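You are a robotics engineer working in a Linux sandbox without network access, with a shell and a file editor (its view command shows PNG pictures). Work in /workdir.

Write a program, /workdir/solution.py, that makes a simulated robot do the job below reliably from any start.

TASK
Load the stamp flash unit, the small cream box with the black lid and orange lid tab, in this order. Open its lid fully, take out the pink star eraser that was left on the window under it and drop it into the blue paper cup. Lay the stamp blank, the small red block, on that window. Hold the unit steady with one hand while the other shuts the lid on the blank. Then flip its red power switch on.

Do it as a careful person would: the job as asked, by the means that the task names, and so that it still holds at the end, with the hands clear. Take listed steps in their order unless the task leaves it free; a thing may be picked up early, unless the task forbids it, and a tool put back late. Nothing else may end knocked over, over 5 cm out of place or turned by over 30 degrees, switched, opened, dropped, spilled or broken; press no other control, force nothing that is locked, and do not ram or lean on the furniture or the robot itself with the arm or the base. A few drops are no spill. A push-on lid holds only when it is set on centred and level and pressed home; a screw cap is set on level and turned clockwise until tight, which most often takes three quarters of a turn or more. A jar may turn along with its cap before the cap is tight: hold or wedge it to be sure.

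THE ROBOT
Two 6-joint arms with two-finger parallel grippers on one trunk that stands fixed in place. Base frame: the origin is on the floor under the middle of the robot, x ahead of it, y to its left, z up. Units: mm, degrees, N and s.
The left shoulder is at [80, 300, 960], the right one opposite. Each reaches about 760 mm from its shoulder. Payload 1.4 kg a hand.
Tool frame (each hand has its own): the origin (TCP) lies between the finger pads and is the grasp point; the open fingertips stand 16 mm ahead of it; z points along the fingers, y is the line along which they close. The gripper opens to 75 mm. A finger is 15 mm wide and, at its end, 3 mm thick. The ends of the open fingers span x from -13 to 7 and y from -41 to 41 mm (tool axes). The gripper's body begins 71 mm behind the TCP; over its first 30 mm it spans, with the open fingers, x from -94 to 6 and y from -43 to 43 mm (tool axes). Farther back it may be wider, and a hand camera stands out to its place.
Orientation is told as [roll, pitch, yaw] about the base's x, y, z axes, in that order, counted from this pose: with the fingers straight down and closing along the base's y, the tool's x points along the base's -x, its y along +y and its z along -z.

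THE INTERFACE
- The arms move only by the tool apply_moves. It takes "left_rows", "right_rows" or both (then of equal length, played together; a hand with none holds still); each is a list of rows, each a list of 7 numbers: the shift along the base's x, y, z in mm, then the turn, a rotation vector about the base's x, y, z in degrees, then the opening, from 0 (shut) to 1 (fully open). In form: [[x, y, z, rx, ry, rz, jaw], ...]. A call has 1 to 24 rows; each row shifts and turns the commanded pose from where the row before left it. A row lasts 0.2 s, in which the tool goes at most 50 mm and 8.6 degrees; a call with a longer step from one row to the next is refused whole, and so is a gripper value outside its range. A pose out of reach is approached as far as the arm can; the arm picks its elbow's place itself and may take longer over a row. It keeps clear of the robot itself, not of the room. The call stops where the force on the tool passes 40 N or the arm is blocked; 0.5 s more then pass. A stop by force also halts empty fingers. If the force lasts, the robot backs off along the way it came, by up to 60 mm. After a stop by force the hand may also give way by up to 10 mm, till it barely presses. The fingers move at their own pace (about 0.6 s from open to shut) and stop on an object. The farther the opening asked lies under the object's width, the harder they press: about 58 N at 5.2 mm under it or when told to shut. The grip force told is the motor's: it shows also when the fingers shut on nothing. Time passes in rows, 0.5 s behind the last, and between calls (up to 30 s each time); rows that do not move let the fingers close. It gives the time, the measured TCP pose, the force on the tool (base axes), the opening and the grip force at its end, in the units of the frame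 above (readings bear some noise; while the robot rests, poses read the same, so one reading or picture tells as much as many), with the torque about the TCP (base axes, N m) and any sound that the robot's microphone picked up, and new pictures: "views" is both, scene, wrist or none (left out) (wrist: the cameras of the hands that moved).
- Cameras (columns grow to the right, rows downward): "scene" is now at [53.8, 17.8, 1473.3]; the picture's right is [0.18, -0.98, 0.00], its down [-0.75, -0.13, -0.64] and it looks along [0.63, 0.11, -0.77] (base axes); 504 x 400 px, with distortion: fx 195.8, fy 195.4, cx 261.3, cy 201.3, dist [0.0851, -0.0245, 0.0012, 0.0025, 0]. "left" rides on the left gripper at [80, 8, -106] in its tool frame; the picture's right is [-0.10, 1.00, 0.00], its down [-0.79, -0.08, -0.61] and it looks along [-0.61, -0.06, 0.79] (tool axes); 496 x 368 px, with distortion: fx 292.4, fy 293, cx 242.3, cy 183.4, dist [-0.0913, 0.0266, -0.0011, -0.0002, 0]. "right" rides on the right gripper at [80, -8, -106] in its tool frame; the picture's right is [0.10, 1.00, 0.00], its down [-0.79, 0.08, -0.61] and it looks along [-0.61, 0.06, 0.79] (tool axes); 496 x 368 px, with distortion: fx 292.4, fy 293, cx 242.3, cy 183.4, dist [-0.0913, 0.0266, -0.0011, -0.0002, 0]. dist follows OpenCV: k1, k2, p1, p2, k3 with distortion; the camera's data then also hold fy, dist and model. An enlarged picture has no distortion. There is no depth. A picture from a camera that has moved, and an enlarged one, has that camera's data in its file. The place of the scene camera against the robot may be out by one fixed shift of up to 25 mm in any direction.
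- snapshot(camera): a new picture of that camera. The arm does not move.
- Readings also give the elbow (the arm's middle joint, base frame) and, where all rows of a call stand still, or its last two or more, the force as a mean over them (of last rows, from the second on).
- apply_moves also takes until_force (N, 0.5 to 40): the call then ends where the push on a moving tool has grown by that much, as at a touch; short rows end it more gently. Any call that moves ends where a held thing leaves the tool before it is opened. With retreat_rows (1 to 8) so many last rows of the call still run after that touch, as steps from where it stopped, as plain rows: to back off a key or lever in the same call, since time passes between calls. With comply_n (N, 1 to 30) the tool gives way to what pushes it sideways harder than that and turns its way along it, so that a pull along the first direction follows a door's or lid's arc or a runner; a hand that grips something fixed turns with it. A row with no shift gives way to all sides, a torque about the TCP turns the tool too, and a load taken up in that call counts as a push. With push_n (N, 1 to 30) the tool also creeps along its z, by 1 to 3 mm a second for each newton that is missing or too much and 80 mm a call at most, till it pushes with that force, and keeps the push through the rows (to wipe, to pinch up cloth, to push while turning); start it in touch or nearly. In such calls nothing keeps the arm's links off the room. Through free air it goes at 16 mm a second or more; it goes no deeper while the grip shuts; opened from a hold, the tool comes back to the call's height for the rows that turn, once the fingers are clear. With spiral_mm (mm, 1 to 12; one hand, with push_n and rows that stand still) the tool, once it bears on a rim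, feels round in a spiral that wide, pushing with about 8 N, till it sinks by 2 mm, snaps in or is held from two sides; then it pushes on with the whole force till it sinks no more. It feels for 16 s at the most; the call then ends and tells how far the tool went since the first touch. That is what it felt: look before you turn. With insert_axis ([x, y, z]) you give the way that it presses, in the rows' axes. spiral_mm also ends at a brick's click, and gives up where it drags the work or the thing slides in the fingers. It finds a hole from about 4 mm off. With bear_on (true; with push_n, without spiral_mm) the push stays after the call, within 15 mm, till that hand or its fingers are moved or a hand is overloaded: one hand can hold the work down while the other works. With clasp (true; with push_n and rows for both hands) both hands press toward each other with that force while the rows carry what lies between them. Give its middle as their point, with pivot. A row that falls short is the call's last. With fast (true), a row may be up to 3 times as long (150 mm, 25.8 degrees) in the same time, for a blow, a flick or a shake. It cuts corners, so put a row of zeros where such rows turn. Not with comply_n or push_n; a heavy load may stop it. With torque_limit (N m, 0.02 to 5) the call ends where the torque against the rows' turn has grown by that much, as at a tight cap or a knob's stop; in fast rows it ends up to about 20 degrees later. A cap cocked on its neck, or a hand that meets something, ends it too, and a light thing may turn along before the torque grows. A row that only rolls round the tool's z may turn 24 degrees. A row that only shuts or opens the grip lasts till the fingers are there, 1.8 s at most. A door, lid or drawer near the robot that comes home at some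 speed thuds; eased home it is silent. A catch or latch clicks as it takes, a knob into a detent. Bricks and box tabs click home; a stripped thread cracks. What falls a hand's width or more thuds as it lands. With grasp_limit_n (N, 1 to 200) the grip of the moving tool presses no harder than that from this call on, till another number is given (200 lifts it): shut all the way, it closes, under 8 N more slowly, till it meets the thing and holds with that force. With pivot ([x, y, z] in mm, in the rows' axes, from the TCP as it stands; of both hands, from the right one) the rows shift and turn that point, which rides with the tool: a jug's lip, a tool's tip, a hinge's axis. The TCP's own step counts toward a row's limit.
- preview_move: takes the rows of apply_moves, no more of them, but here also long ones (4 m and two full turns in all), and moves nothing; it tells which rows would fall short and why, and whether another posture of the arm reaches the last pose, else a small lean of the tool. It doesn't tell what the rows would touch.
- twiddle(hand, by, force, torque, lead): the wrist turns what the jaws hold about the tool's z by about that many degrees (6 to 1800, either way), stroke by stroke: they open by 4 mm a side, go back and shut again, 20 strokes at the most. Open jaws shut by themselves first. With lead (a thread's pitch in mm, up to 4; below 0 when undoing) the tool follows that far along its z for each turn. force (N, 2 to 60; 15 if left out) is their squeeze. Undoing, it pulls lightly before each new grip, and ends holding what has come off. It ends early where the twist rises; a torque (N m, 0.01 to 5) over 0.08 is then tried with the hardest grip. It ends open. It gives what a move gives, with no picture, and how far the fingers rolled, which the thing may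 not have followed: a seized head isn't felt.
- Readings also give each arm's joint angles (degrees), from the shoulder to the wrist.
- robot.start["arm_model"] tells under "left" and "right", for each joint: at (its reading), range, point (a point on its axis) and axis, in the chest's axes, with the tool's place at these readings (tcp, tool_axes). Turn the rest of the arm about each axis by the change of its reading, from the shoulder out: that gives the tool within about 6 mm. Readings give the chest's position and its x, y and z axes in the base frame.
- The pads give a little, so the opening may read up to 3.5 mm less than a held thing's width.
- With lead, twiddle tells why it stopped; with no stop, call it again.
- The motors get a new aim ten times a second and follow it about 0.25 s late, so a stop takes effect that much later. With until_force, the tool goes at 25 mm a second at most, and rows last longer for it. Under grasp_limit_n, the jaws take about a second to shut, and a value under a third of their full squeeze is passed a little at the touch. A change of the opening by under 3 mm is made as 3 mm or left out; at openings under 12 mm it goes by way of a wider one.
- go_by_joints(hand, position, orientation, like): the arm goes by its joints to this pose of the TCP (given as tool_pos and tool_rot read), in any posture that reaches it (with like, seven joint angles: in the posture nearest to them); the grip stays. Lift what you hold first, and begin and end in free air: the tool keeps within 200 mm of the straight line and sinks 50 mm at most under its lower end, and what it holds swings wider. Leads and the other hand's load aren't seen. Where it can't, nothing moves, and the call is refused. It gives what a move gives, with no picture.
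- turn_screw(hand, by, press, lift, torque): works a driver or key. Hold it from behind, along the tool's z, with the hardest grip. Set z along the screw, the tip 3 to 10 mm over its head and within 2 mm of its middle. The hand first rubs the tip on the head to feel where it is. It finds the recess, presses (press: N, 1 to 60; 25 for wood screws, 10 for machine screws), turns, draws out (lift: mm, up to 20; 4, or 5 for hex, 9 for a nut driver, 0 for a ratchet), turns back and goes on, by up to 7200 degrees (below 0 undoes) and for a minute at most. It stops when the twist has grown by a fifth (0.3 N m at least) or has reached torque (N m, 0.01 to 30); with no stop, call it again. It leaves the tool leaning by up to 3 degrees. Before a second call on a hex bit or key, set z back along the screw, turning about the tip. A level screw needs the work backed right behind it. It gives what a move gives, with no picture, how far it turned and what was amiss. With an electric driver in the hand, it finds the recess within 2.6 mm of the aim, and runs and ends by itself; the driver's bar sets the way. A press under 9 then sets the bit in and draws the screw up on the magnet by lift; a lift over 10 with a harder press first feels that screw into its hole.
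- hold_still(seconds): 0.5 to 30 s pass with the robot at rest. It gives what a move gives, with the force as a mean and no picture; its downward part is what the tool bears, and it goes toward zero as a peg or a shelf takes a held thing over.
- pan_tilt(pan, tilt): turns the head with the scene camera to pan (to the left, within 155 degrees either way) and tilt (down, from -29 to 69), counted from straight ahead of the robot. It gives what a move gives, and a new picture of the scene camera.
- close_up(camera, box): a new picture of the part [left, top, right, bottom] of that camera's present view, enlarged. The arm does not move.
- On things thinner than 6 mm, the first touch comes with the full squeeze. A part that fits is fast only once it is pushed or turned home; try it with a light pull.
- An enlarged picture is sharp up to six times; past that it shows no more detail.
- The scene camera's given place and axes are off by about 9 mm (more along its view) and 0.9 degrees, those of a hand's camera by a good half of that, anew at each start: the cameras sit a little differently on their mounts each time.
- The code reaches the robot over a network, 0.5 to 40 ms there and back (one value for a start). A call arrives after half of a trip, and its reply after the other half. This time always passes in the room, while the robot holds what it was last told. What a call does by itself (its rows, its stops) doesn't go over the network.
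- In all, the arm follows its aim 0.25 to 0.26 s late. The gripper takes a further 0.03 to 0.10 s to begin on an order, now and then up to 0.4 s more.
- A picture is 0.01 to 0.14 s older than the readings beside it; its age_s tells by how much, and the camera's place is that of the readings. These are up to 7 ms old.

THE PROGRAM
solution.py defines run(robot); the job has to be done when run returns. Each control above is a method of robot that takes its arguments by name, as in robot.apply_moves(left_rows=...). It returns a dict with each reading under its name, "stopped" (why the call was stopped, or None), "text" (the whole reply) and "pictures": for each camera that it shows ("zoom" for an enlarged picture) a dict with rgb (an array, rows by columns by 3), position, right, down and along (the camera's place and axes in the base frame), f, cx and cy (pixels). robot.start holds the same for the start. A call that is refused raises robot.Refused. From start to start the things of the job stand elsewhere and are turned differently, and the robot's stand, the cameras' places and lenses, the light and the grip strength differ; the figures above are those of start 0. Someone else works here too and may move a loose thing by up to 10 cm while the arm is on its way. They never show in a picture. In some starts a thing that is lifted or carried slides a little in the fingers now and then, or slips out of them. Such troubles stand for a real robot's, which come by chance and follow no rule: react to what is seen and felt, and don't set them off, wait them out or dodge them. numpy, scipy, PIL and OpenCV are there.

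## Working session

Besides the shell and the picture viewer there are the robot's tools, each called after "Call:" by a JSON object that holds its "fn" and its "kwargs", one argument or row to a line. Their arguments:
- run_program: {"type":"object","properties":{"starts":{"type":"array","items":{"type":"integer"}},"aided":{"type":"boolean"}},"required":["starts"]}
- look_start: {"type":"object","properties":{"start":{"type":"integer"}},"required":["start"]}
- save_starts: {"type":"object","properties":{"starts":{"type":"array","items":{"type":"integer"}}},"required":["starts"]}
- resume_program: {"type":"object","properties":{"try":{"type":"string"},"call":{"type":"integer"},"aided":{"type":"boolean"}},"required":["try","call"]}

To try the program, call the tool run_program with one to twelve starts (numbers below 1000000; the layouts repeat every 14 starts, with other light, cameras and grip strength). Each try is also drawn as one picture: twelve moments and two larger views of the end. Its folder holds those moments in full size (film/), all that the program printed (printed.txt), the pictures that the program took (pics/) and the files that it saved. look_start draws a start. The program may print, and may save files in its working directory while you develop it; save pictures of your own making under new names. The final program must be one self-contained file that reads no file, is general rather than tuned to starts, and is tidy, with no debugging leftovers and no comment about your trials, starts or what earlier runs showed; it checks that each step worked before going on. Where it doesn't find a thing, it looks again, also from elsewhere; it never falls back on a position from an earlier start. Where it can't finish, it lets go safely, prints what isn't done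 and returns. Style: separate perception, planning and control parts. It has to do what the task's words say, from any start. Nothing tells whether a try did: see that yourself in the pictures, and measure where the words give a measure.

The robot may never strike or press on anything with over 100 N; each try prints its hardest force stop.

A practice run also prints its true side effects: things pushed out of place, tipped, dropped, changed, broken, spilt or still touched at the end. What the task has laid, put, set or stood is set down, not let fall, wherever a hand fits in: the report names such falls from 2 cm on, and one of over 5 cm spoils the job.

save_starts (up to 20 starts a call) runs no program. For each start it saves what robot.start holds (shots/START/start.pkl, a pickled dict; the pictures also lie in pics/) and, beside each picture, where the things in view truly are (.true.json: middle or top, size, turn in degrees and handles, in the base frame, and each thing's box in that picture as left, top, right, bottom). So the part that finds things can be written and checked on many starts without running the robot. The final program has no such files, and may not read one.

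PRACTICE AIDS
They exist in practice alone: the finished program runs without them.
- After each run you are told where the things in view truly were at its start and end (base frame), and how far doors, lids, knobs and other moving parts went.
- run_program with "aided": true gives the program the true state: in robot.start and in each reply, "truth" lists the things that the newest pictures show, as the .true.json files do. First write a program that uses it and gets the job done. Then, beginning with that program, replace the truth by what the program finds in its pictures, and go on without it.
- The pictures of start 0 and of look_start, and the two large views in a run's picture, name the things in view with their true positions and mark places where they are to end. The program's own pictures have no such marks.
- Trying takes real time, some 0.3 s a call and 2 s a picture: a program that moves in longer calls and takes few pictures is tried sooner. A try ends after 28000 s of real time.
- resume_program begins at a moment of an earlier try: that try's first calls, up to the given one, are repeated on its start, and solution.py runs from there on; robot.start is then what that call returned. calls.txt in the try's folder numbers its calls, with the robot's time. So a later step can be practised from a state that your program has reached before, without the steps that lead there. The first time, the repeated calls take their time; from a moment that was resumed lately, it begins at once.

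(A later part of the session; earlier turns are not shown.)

Call:
{"fn": "run_program", "kwargs": {
  "starts": [504,505,506,507,508,509,510]
}}

```text
start 504: the program ran to its end; ended at 344 s after 199 calls; force stops 0; side effects: none; picture: runs/033_start504/film.png
truly, at the start (base frame, mm): flash unit lid middle [683.0, 113.0, 991.0], turned to -0.0 degrees (shut 0.0, open 100.0); treat cup middle [503.0, -138.0, 915.0], turned -123.0 degrees; stamp blank middle [491.0, 156.0, 891.0], turned -154.0 degrees; stamp flash unit middle [670.0, 100.0, 931.0], turned -45.0 degrees; stamp flash unit power switch middle [547.0, 76.0, 916.0], turned to -0.0 degrees (shut 0.0, open 48.0); bunting flag middle [525.0, -270.0, 880.0], its own corners [[460.0, -215.0, 880.0], [460.0, -325.0, 880.0], [590.0, -325.0, 880.0], [590.0, -215.0, 880.0]], 100% lying open; sign pouch middle [524.0, 544.0, 882.0], turned -93.0 degrees; heat bench ribbon spool drawer middle [631.0, -198.0, 759.0], slid to 0.0 (shut 0.0, open 315.0); mini notebook drawer middle [631.0, 468.0, 759.0], slid to 0.0 (shut 0.0, open 315.0); presser foot middle [710.0, -176.0, 995.0], slid to 30.0 (shut 0.0, open 30.0); tacker handwheel middle [700.0, -473.0, 1085.0], turned to 0.0 degrees (shut 0.0, open 360.0); thread reel middle [700.0, -340.0, 1154.0], turned -90.0 degrees; stamp flash unit flash button middle [674.0, 5.0, 964.0], slid to -0.0 (shut 0.0, open 3.0); laminator middle [760.0, 540.0, 960.0], turned -90.0 degrees
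truly, at the end (base frame, mm): flash unit lid middle [683.0, 113.0, 992.0], turned to 0.2 degrees (shut 0.0, open 100.0); treat cup middle [503.0, -138.0, 915.0], turned -123.0 degrees; stamp blank middle [672.0, 106.0, 971.0], turned 163.0 degrees; flash window top [672.0, 102.0, 960.0], turned -45.0 degrees; stamp flash unit middle [670.0, 100.0, 931.0], turned -45.0 degrees; stamp flash unit power switch middle [548.0, 77.0, 928.0], turned to 48.0 degrees (shut 0.0, open 48.0); bunting flag middle [525.0, -270.0, 880.0], its own corners [[460.0, -215.0, 880.0], [460.0, -325.0, 880.0], [590.0, -325.0, 880.0], [590.0, -215.0, 880.0]], 100% lying open; sign pouch middle [524.0, 544.0, 882.0], turned -93.0 degrees; sign pouch middle [520.0, 550.0, 881.0], turned -91.0 degrees; bar tack machine power switch middle [637.0, -420.0, 984.0], turned to -0.0 degrees (shut 0.0, open 48.0); bar tack machine sew button middle [632.0, -340.0, 934.0], slid to -0.0 (shut 0.0, open 3.0); tacker handwheel middle [700.0, -473.0, 1085.0], turned to 0.0 degrees (shut 0.0, open 360.0); thread reel middle [700.0, -340.0, 1154.0], turned -90.0 degrees; laminator power switch middle [630.0, 575.0, 934.0], turned to -0.0 degrees (shut 0.0, open 48.0); tacker needle bar middle [700.0, -205.0, 1026.0], slid to -0.0 (shut 0.0, open 40.0); presser foot middle [710.0, -176.0, 995.0], slid to 30.0 (shut 0.0, open 30.0)
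truly, parts that move: flash unit lid turns from 0 (shut) to 100 (open) degrees: -0 at the start, -0 to 100 on the way, 0.2 at the end; stamp flash unit power switch turns from 0 (shut) to 48 (open) degrees: -0 at the start, -0 to 48 on the way, 48 at the end; heat bench ribbon spool drawer slides from 0 (shut) to 315 (open) mm: 0 at the start, 0 to 0 on the way, 0 at the end; mini notebook drawer slides from 0 (shut) to 315 (open) mm: 0 at the start, 0 to 0 on the way, 0 at the end; presser foot slides from 0 (shut) to 30 (open) mm: 30 at the start, 30 to 30 on the way, 30 at the end; tacker handwheel turns from 0 (shut) to 360 (open) degrees: 0 at the start, 0 to 0 on the way, 0 at the end; stamp flash unit flash button slides from 0 (shut) to 3 (open) mm: -0 at the start, -0 to -0 on the way, -0 at the end; laminator power switch turns from 0 (shut) to 48 (open) degrees: -0 at the start, -0 to -0 on the way, -0 at the end
Done: the eraser is in the cup, the blank lies under the shut lid, and the unit is on.

start 505: the program ran to its end; ended at 356 s after 207 calls; force stops 0; side effects: none; picture: runs/033_start505/film.png
truly, at the start (base frame, mm): flash unit lid middle [683.0, -87.0, 991.0], turned to -0.0 degrees (shut 0.0, open 100.0); treat cup middle [570.0, -331.0, 915.0], turned 92.0 degrees; stamp blank middle [581.0, 103.0, 891.0], turned 90.0 degrees; stamp flash unit middle [670.0, -100.0, 931.0], turned -45.0 degrees; stamp flash unit power switch middle [547.0, -124.0, 916.0], turned to -0.0 degrees (shut 0.0, open 48.0); sign pouch middle [520.0, 350.0, 881.0], turned -91.0 degrees; sign pouch middle [524.0, 344.0, 882.0], turned -93.0 degrees; bunting flag middle [525.0, -470.0, 880.0], its own corners [[460.0, -415.0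, 880.0], [460.0, -525.0, 880.0], [590.0, -525.0, 880.0], [590.0, -415.0, 880.0]], 100% lying open; mini notebook drawer middle [631.0, 268.0, 759.0], slid to 0.0 (shut 0.0, open 315.0); heat bench ribbon spool drawer middle [631.0, -398.0, 759.0], slid to 0.0 (shut 0.0, open 315.0); stamp flash unit flash button middle [674.0, -195.0, 964.0], slid to -0.0 (shut 0.0, open 3.0); presser foot middle [710.0, -376.0, 995.0], slid to 30.0 (shut 0.0, open 30.0); laminator middle [760.0, 340.0, 960.0], turned -90.0 degrees; bar tack machine power switch middle [637.0, -620.0, 984.0], turned to -0.0 degrees (shut 0.0, open 48.0)
truly, at the end (base frame, mm): flash unit lid middle [683.0, -87.0, 992.0], turned to 0.3 degrees (shut 0.0, open 100.0); treat cup middle [570.0, -331.0, 915.0], turned 92.0 degrees; stamp blank middle [670.0, -97.0, 971.0], turned 58.0 degrees; flash window top [672.0, -98.0, 960.0], turned -45.0 degrees; stamp flash unit middle [670.0, -100.0, 931.0], turned -45.0 degrees; stamp flash unit power switch middle [548.0, -123.0, 928.0], turned to 48.0 degrees (shut 0.0, open 48.0); sign pouch middle [520.0, 350.0, 881.0], turned -91.0 degrees; sign pouch middle [524.0, 344.0, 882.0], turned -93.0 degrees; bunting flag middle [525.0, -470.0, 880.0], its own corners [[460.0, -415.0, 880.0], [460.0, -525.0, 880.0], [590.0, -525.0, 880.0], [590.0, -415.0, 880.0]], 100% lying open; laminator power switch middle [630.0, 375.0, 934.0], turned to -0.0 degrees (shut 0.0, open 48.0); bar tack machine sew button middle [632.0, -540.0, 934.0], slid to -0.0 (shut 0.0, open 3.0); tacker needle bar middle [700.0, -405.0, 1026.0], slid to -0.0 (shut 0.0, open 40.0); bar tack machine power switch middle [637.0, -620.0, 984.0], turned to -0.0 degrees (shut 0.0, open 48.0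); presser foot middle [710.0, -376.0, 995.0], slid to 30.0 (shut 0.0, open 30.0); thread reel middle [700.0, -540.0, 1154.0], turned -90.0 degrees; stamp flash unit flash button middle [674.0, -195.0, 964.0], slid to -0.0 (shut 0.0, open 3.0)
truly, parts that move: flash unit lid turns from 0 (shut) to 100 (open) degrees: -0 at the start, -0 to 100 on the way, 0.3 at the end; stamp flash unit power switch turns from 0 (shut) to 48 (open) degrees: -0 at the start, -0 to 48 on the way, 48 at the end; mini notebook drawer slides from 0 (shut) to 315 (open) mm: 0 at the start, 0 to 0 on the way, 0 at the end; heat bench ribbon spool drawer slides from 0 (shut) to 315 (open) mm: 0 at the start, 0 to 0 on the way, 0 at the end; stamp flash unit flash button slides from 0 (shut) to 3 (open) mm: -0 at the start, -0 to -0 on the way, -0 at the end; presser foot slides from 0 (shut) to 30 (open) mm: 30 at the start, 30 to 30 on the way, 30 at the end; bar tack machine power switch turns from 0 (shut) to 48 (open) degrees: -0 at the start, -0 to -0 on the way, -0 at the end; laminator power switch turns from 0 (shut) to 48 (open) degrees: -0 at the start, -0 to -0 on the way, -0 at the end
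Done: the eraser is in the cup, the blank lies under the shut lid, and the unit is on.

start 506: the program ran to its end; ended at 341 s after 197 calls; force stops 0; side effects: none; picture: runs/033_start506/film.png
truly, at the start (base frame, mm): flash unit lid middle [633.0, -37.0, 991.0], turned to -0.0 degrees (shut 0.0, open 100.0); treat cup middle [476.0, -292.0, 915.0], turned -103.0 degrees; stamp blank middle [477.0, 172.0, 891.0], turned -12.0 degrees; stamp flash unit middle [620.0, -50.0, 931.0], turned -45.0 degrees; stamp flash unit power switch middle [497.0, -74.0, 916.0], turned to -0.0 degrees (shut 0.0, open 48.0); sign pouch middle [470.0, 400.0, 881.0], turned -91.0 degrees; sign pouch middle [474.0, 394.0, 882.0], turned -93.0 degrees; bunting flag middle [475.0, -420.0, 880.0], its own corners [[410.0, -365.0, 880.0], [410.0, -475.0, 880.0], [540.0, -475.0, 880.0], [540.0, -365.0, 880.0]], 100% lying open; mini notebook drawer middle [581.0, 318.0, 759.0], slid to 0.0 (shut 0.0, open 315.0); laminator power switch middle [580.0, 425.0, 934.0], turned to -0.0 degrees (shut 0.0, open 48.0); heat bench ribbon spool drawer middle [581.0, -348.0, 759.0], slid to 0.0 (shut 0.0, open 315.0); stamp flash unit flash button middle [624.0, -145.0, 964.0], slid to -0.0 (shut 0.0, open 3.0); presser foot middle [660.0, -326.0, 995.0], slid to 30.0 (shut 0.0, open 30.0); bar tack machine power switch middle [587.0, -570.0, 984.0], turned to -0.0 degrees (shut 0.0, open 48.0); laminator middle [710.0, 390.0, 960.0], turned -90.0 degrees
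truly, at the end (base frame, mm): flash unit lid middle [633.0, -37.0, 992.0], turned to 0.2 degrees (shut 0.0, open 100.0); treat cup middle [476.0, -292.0, 915.0], turned -103.0 degrees; stamp blank middle [625.0, -46.0, 971.0], turned -31.0 degrees; flash window top [622.0, -48.0, 960.0], turned -45.0 degrees; stamp flash unit middle [620.0, -50.0, 931.0], turned -45.0 degrees; stamp flash unit power switch middle [498.0, -73.0, 928.0], turned to 47.5 degrees (shut 0.0, open 48.0); bunting flag middle [475.0, -420.0, 880.0], its own corners [[410.0, -365.0, 880.0], [410.0, -475.0, 880.0], [540.0, -475.0, 880.0], [540.0, -365.0, 880.0]], 100% lying open; sign pouch middle [470.0, 400.0, 881.0], turned -91.0 degrees; sign pouch middle [474.0, 394.0, 882.0], turned -93.0 degrees; laminator power switch middle [580.0, 425.0, 934.0], turned to -0.0 degrees (shut 0.0, open 48.0); bar tack machine sew button middle [582.0, -490.0, 934.0], slid to -0.0 (shut 0.0, open 3.0); bar tack machine power switch middle [587.0, -570.0, 984.0], turned to -0.0 degrees (shut 0.0, open 48.0); tacker needle bar middle [650.0, -355.0, 1026.0], slid to -0.0 (shut 0.0, open 40.0); thread reel middle [650.0, -490.0, 1154.0], turned -90.0 degrees; presser foot middle [660.0, -326.0, 995.0], slid to 30.0 (shut 0.0, open 30.0); tacker handwheel middle [650.0, -623.0, 1085.0], turned to 0.0 degrees (shut 0.0, open 360.0)
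truly, parts that move: flash unit lid turns from 0 (shut) to 100 (open) degrees: -0 at the start, -0 to 100 on the way, 0.2 at the end; stamp flash unit power switch turns from 0 (shut) to 48 (open) degrees: -0 at the start, -0 to 47.5 on the way, 47.5 at the end; mini notebook drawer slides from 0 (shut) to 315 (open) mm: 0 at the start, 0 to 0 on the way, 0 at the end; laminator power switch turns from 0 (shut) to 48 (open) degrees: -0 at the start, -0 to -0 on the way, -0 at the end; heat bench ribbon spool drawer slides from 0 (shut) to 315 (open) mm: 0 at the start, 0 to 0 on the way, 0 at the end; stamp flash unit flash button slides from 0 (shut) to 3 (open) mm: -0 at the start, -0 to -0 on the way, -0 at the end; presser foot slides from 0 (shut) to 30 (open) mm: 30 at the start, 30 to 30 on the way, 30 at the end; bar tack machine power switch turns from 0 (shut) to 48 (open) degrees: -0 at the start, -0 to -0 on the way, -0 at the end
Done: the eraser is in the cup, the blank lies under the shut lid, and the unit is on.

start 507: the program ran to its end; ended at 350 s after 203 calls; force stops 0; side effects: none; picture: runs/033_start507/film.png
truly, at the start (base frame, mm): flash unit lid middle [733.0, 63.0, 991.0], turned to -0.0 degrees (shut 0.0, open 100.0); treat cup middle [603.0, -145.0, 915.0], turned 93.0 degrees; stamp blank middle [631.0, 254.0, 891.0], turned 91.0 degrees; stamp flash unit middle [720.0, 50.0, 931.0], turned -45.0 degrees; stamp flash unit power switch middle [597.0, 26.0, 916.0], turned to -0.0 degrees (shut 0.0, open 48.0); bunting flag middle [575.0, -320.0, 880.0], its own corners [[510.0, -265.0, 880.0], [510.0, -375.0, 880.0], [640.0, -375.0, 880.0], [640.0, -265.0, 880.0]], 100% lying open; sign pouch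 middle [574.0, 494.0, 882.0], turned -93.0 degrees; sign pouch middle [570.0, 500.0, 881.0], turned -91.0 degrees; heat bench ribbon spool drawer middle [681.0, -248.0, 759.0], slid to 0.0 (shut 0.0, open 315.0); mini notebook drawer middle [681.0, 418.0, 759.0], slid to 0.0 (shut 0.0, open 315.0); bar tack machine power switch middle [687.0, -470.0, 984.0], turned to -0.0 degrees (shut 0.0, open 48.0); laminator power switch middle [680.0, 525.0, 934.0], turned to -0.0 degrees (shut 0.0, open 48.0); presser foot middle [760.0, -226.0, 995.0], slid to 30.0 (shut 0.0, open 30.0); stamp flash unit flash button middle [724.0, -45.0, 964.0], slid to -0.0 (shut 0.0, open 3.0)
truly, at the end (base frame, mm): flash unit lid middle [733.0, 63.0, 992.0], turned to 0.2 degrees (shut 0.0, open 100.0); treat cup middle [603.0, -145.0, 915.0], turned 93.0 degrees; stamp blank middle [724.0, 53.0, 971.0], turned 69.0 degrees; flash window top [722.0, 52.0, 960.0], turned -45.0 degrees; stamp flash unit middle [720.0, 50.0, 931.0], turned -45.0 degrees; stamp flash unit power switch middle [598.0, 27.0, 928.0], turned to 48.0 degrees (shut 0.0, open 48.0); bunting flag middle [575.0, -320.0, 880.0], its own corners [[510.0, -265.0, 880.0], [510.0, -375.0, 880.0], [640.0, -375.0, 880.0], [640.0, -265.0, 880.0]], 100% lying open; sign pouch middle [570.0, 500.0, 881.0], turned -91.0 degrees; sign pouch middle [574.0, 494.0, 882.0], turned -93.0 degrees; bar tack machine power switch middle [687.0, -470.0, 984.0], turned to -0.0 degrees (shut 0.0, open 48.0); bar tack machine sew button middle [682.0, -390.0, 934.0], slid to -0.0 (shut 0.0, open 3.0); laminator power switch middle [680.0, 525.0, 934.0], turned to -0.0 degrees (shut 0.0, open 48.0); thread reel middle [750.0, -390.0,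 1154.0], turned -90.0 degrees; tacker needle bar middle [750.0, -255.0, 1026.0], slid to -0.0 (shut 0.0, open 40.0); tacker handwheel middle [750.0, -523.0, 1085.0], turned to 0.0 degrees (shut 0.0, open 360.0); presser foot middle [760.0, -226.0, 995.0], slid to 30.0 (shut 0.0, open 30.0)
truly, parts that move: flash unit lid turns from 0 (shut) to 100 (open) degrees: -0 at the start, -0 to 100 on the way, 0.2 at the end; stamp flash unit power switch turns from 0 (shut) to 48 (open) degrees: -0 at the start, -0 to 48 on the way, 48 at the end; heat bench ribbon spool drawer slides from 0 (shut) to 315 (open) mm: 0 at the start, 0 to 0 on the way, 0 at the end; mini notebook drawer slides from 0 (shut) to 315 (open) mm: 0 at the start, 0 to 0 on the way, 0 at the end; bar tack machine power switch turns from 0 (shut) to 48 (open) degrees: -0 at the start, -0 to -0 on the way, -0 at the end; laminator power switch turns from 0 (shut) to 48 (open) degrees: -0 at the start, -0 to -0 on the way, -0 at the end; presser foot slides from 0 (shut) to 30 (open) mm: 30 at the start, 30 to 30 on the way, 30 at the end; stamp flash unit flash button slides from 0 (shut) to 3 (open) mm: -0 at the start, -0 to -0 on the way, -0 at the end
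Done: the eraser is in the cup, the blank lies under the shut lid, and the unit is on.

start 508: the program ran to its end; ended at 359 s after 208 calls; force stops 0; side effects: none; picture: runs/033_start508/film.png
truly, at the start (base frame, mm): flash unit lid middle [733.0, 63.0, 991.0], turned to -0.0 degrees (shut 0.0, open 100.0); treat cup middle [567.0, -211.0, 915.0], turned 147.0 degrees; stamp blank middle [595.0, 232.0, 891.0], turned -72.0 degrees; stamp flash unit middle [720.0, 50.0, 931.0], turned -45.0 degrees; stamp flash unit power switch middle [597.0, 26.0, 916.0], turned to -0.0 degrees (shut 0.0, open 48.0); bunting flag middle [575.0, -320.0, 880.0], its own corners [[510.0, -265.0, 880.0], [510.0, -375.0, 880.0], [640.0, -375.0, 880.0], [640.0, -265.0, 880.0]], 100% lying open; sign pouch middle [574.0, 494.0, 882.0], turned -93.0 degrees; sign pouch middle [570.0, 500.0, 881.0], turned -91.0 degrees; heat bench ribbon spool drawer middle [681.0, -248.0, 759.0], slid to 0.0 (shut 0.0, open 315.0); mini notebook drawer middle [681.0, 418.0, 759.0], slid to 0.0 (shut 0.0, open 315.0); bar tack machine power switch middle [687.0, -470.0, 984.0], turned to -0.0 degrees (shut 0.0, open 48.0); laminator power switch middle [680.0, 525.0, 934.0], turned to -0.0 degrees (shut 0.0, open 48.0); presser foot middle [760.0, -226.0, 995.0], slid to 30.0 (shut 0.0, open 30.0); stamp flash unit flash button middle [724.0, -45.0, 964.0], slid to -0.0 (shut 0.0, open 3.0)
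truly, at the end (base frame, mm): flash unit lid middle [733.0, 63.0, 992.0], turned to 0.2 degrees (shut 0.0, open 100.0); treat cup middle [567.0, -211.0, 915.0], turned 147.0 degrees; stamp blank middle [728.0, 54.0, 971.0], turned -114.0 degrees; flash window top [722.0, 52.0, 960.0], turned -45.0 degrees; stamp flash unit middle [720.0, 50.0, 931.0], turned -45.0 degrees; stamp flash unit power switch middle [598.0, 27.0, 928.0], turned to 48.0 degrees (shut 0.0, open 48.0); bunting flag middle [575.0, -320.0, 880.0], its own corners [[510.0, -265.0, 880.0], [510.0, -375.0, 880.0], [640.0, -375.0, 880.0], [640.0, -265.0, 880.0]], 100% lying open; sign pouch middle [570.0, 500.0, 881.0], turned -91.0 degrees; sign pouch middle [574.0, 494.0, 882.0], turned -93.0 degrees; bar tack machine power switch middle [687.0, -470.0, 984.0], turned to -0.0 degrees (shut 0.0, open 48.0); bar tack machine sew button middle [682.0, -390.0, 934.0], slid to -0.0 (shut 0.0, open 3.0); laminator power switch middle [680.0, 525.0, 934.0], turned to -0.0 degrees (shut 0.0, open 48.0); thread reel middle [750.0, -390.0, 1154.0], turned -90.0 degrees; tacker needle bar middle [750.0, -255.0, 1026.0], slid to -0.0 (shut 0.0, open 40.0); tacker handwheel middle [750.0, -523.0, 1085.0], turned to 0.0 degrees (shut 0.0, open 360.0); presser foot middle [760.0, -226.0, 995.0], slid to 30.0 (shut 0.0, open 30.0)
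truly, parts that move: flash unit lid turns from 0 (shut) to 100 (open) degrees: -0 at the start, -0 to 100 on the way, 0.2 at the end; stamp flash unit power switch turns from 0 (shut) to 48 (open) degrees: -0 at the start, -0 to 48 on the way, 48 at the end; heat bench ribbon spool drawer slides from 0 (shut) to 315 (open) mm: 0 at the start, 0 to 0 on the way, 0 at the end; mini notebook drawer slides from 0 (shut) to 315 (open) mm: 0 at the start, 0 to 0 on the way, 0 at the end; bar tack machine power switch turns from 0 (shut) to 48 (open) degrees: -0 at the start, -0 to -0 on the way, -0 at the end; laminator power switch turns from 0 (shut) to 48 (open) degrees: -0 at the start, -0 to -0 on the way, -0 at the end; presser foot slides from 0 (shut) to 30 (open) mm: 30 at the start, 30 to 30 on the way, 30 at the end; stamp flash unit flash button slides from 0 (shut) to 3 (open) mm: -0 at the start, -0 to -0 on the way, -0 at the end
Done: the eraser is in the cup, the blank lies under the shut lid, and the unit is on.

start 509: the program ran to its end; ended at 350 s after 206 calls; force stops 0; side effects: none; picture: runs/033_start509/film.png
truly, at the start (base frame, mm): flash unit lid middle [633.0, -87.0, 991.0], turned to -0.0 degrees (shut 0.0, open 100.0); treat cup middle [473.0, -353.0, 915.0], turned 45.0 degrees; stamp blank middle [479.0, 183.0, 891.0], turned 119.0 degrees; stamp flash unit middle [620.0, -100.0, 931.0], turned -45.0 degrees; stamp flash unit power switch middle [497.0, -124.0, 916.0], turned to -0.0 degrees (shut 0.0, open 48.0); sign pouch middle [470.0, 350.0, 881.0], turned -91.0 degrees; sign pouch middle [474.0, 344.0, 882.0], turned -93.0 degrees; bunting flag middle [475.0, -470.0, 880.0], its own corners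 [[410.0, -415.0, 880.0], [410.0, -525.0, 880.0], [540.0, -525.0, 880.0], [540.0, -415.0, 880.0]], 100% lying open; laminator power switch middle [580.0, 375.0, 934.0], turned to -0.0 degrees (shut 0.0, open 48.0); mini notebook drawer middle [581.0, 268.0, 759.0], slid to 0.0 (shut 0.0, open 315.0); heat bench ribbon spool drawer middle [581.0, -398.0, 759.0], slid to 0.0 (shut 0.0, open 315.0); stamp flash unit flash button middle [624.0, -195.0, 964.0], slid to -0.0 (shut 0.0, open 3.0); bar tack machine sew button middle [582.0, -540.0, 934.0], slid to -0.0 (shut 0.0, open 3.0); presser foot middle [660.0, -376.0, 995.0], slid to 30.0 (shut 0.0, open 30.0); laminator middle [710.0, 340.0, 960.0], turned -90.0 degrees; bar tack machine power switch middle [587.0, -620.0, 984.0], turned to -0.0 degrees (shut 0.0, open 48.0)
truly, at the end (base frame, mm): flash unit lid middle [633.0, -87.0, 992.0], turned to 0.2 degrees (shut 0.0, open 100.0); treat cup middle [473.0, -353.0, 915.0], turned 45.0 degrees; stamp blank middle [624.0, -98.0, 971.0], turned 144.0 degrees; flash window top [622.0, -98.0, 960.0], turned -45.0 degrees; stamp flash unit middle [620.0, -100.0, 931.0], turned -45.0 degrees; stamp flash unit power switch middle [498.0, -123.0, 928.0], turned to 48.0 degrees (shut 0.0, open 48.0); sign pouch middle [470.0, 350.0, 881.0], turned -91.0 degrees; sign pouch middle [474.0, 344.0, 882.0], turned -93.0 degrees; bunting flag middle [475.0, -470.0, 880.0], its own corners [[410.0, -415.0, 880.0], [410.0, -525.0, 880.0], [540.0, -525.0, 880.0], [540.0, -415.0, 880.0]], 100% lying open; laminator power switch middle [580.0, 375.0, 934.0], turned to -0.0 degrees (shut 0.0, open 48.0); tacker needle bar middle [650.0, -405.0, 1026.0], slid to -0.0 (shut 0.0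, open 40.0); bar tack machine sew button middle [582.0, -540.0, 934.0], slid to -0.0 (shut 0.0, open 3.0); presser foot middle [660.0, -376.0, 995.0], slid to 30.0 (shut 0.0, open 30.0); thread reel middle [650.0, -540.0, 1154.0], turned -90.0 degrees; bar tack machine power switch middle [587.0, -620.0, 984.0], turned to -0.0 degrees (shut 0.0, open 48.0); stamp flash unit flash button middle [624.0, -195.0, 964.0], slid to -0.0 (shut 0.0, open 3.0)
truly, parts that move: flash unit lid turns from 0 (shut) to 100 (open) degrees: -0 at the start, -0 to 100 on the way, 0.2 at the end; stamp flash unit power switch turns from 0 (shut) to 48 (open) degrees: -0 at the start, -0 to 48 on the way, 48 at the end; laminator power switch turns from 0 (shut) to 48 (open) degrees: -0 at the start, -0 to -0 on the way, -0 at the end; mini notebook drawer slides from 0 (shut) to 315 (open) mm: 0 at the start, 0 to 0 on the way, 0 at the end; heat bench ribbon spool drawer slides from 0 (shut) to 315 (open) mm: 0 at the start, 0 to 0 on the way, 0 at the end; stamp flash unit flash button slides from 0 (shut) to 3 (open) mm: -0 at the start, -0 to -0 on the way, -0 at the end; bar tack machine sew button slides from 0 (shut) to 3 (open) mm: -0 at the start, -0 to -0 on the way, -0 at the end; presser foot slides from 0 (shut) to 30 (open) mm: 30 at the start, 30 to 30 on the way, 30 at the end
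Done: the eraser is in the cup, the blank lies under the shut lid, and the unit is on.

start 510: the program ran to its end; ended at 347 s after 200 calls; force stops 0; side effects: none; picture: runs/033_start510/film.png
truly, at the start (base frame, mm): flash unit lid middle [683.0, -87.0, 991.0], turned to -0.0 degrees (shut 0.0, open 100.0); treat cup middle [510.0, -348.0, 915.0], turned 73.0 degrees; stamp blank middle [534.0, 76.0, 891.0], turned -30.0 degrees; stamp flash unit middle [670.0, -100.0, 931.0], turned -45.0 degrees; stamp flash unit power switch middle [547.0, -124.0, 916.0], turned to -0.0 degrees (shut 0.0, open 48.0); sign pouch middle [520.0, 350.0, 881.0], turned -91.0 degrees; sign pouch middle [524.0, 344.0, 882.0], turned -93.0 degrees; mini notebook drawer middle [631.0, 268.0, 759.0], slid to 0.0 (shut 0.0, open 315.0); bunting flag middle [525.0, -470.0, 880.0], its own corners [[460.0, -415.0, 880.0], [460.0, -525.0, 880.0], [590.0, -525.0, 880.0], [590.0, -415.0, 880.0]], 100% lying open; heat bench ribbon spool drawer middle [631.0, -398.0, 759.0], slid to 0.0 (shut 0.0, open 315.0); laminator middle [760.0, 340.0, 960.0], turned -90.0 degrees; stamp flash unit flash button middle [674.0, -195.0, 964.0], slid to -0.0 (shut 0.0, open 3.0); bar tack machine sew button middle [632.0, -540.0, 934.0], slid to -0.0 (shut 0.0, open 3.0); presser foot middle [710.0, -376.0, 995.0], slid to 30.0 (shut 0.0, open 30.0)
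truly, at the end (base frame, mm): flash unit lid middle [683.0, -87.0, 992.0], turned to 0.2 degrees (shut 0.0, open 100.0); treat cup middle [510.0, -348.0, 915.0], turned 73.0 degrees; stamp blank middle [675.0, -96.0, 971.0], turned -73.0 degrees; flash window top [672.0, -98.0, 960.0], turned -45.0 degrees; stamp flash unit middle [670.0, -100.0, 931.0], turned -45.0 degrees; stamp flash unit power switch middle [548.0, -123.0, 928.0], turned to 48.0 degrees (shut 0.0, open 48.0); sign pouch middle [520.0, 350.0, 881.0], turned -91.0 degrees; sign pouch middle [524.0, 344.0, 882.0], turned -93.0 degrees; bunting flag middle [525.0, -470.0, 880.0], its own corners [[460.0, -415.0, 880.0], [460.0, -525.0, 880.0], [590.0, -525.0, 880.0], [590.0, -415.0, 880.0]], 100% lying open; laminator power switch middle [630.0, 375.0, 934.0], turned to -0.0 degrees (shut 0.0, open 48.0); bar tack machine sew button middle [632.0, -540.0, 934.0], slid to -0.0 (shut 0.0, open 3.0); tacker needle bar middle [700.0, -405.0, 1026.0], slid to -0.0 (shut 0.0, open 40.0); presser foot middle [710.0, -376.0, 995.0], slid to 30.0 (shut 0.0, open 30.0); bar tack machine power switch middle [637.0, -620.0, 984.0], turned to -0.0 degrees (shut 0.0, open 48.0); thread reel middle [700.0, -540.0, 1154.0], turned -90.0 degrees; stamp flash unit flash button middle [674.0, -195.0, 964.0], slid to -0.0 (shut 0.0, open 3.0)
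truly, parts that move: flash unit lid turns from 0 (shut) to 100 (open) degrees: -0 at the start, -0 to 100 on the way, 0.2 at the end; stamp flash unit power switch turns from 0 (shut) to 48 (open) degrees: -0 at the start, -0 to 48 on the way, 48 at the end; mini notebook drawer slides from 0 (shut) to 315 (open) mm: 0 at the start, 0 to 0 on the way, 0 at the end; heat bench ribbon spool drawer slides from 0 (shut) to 315 (open) mm: 0 at the start, 0 to 0 on the way, 0 at the end; stamp flash unit flash button slides from 0 (shut) to 3 (open) mm: -0 at the start, -0 to -0 on the way, -0 at the end; bar tack machine sew button slides from 0 (shut) to 3 (open) mm: -0 at the start, -0 to -0 on the way, -0 at the end; presser foot slides from 0 (shut) to 30 (open) mm: 30 at the start, 30 to 30 on the way, 30 at the end; laminator power switch turns from 0 (shut) to 48 (open) degrees: -0 at the start, -0 to -0 on the way, -0 at the end
Done: the eraser is in the cup, the blank lies under the shut lid, and the unit is on.
```

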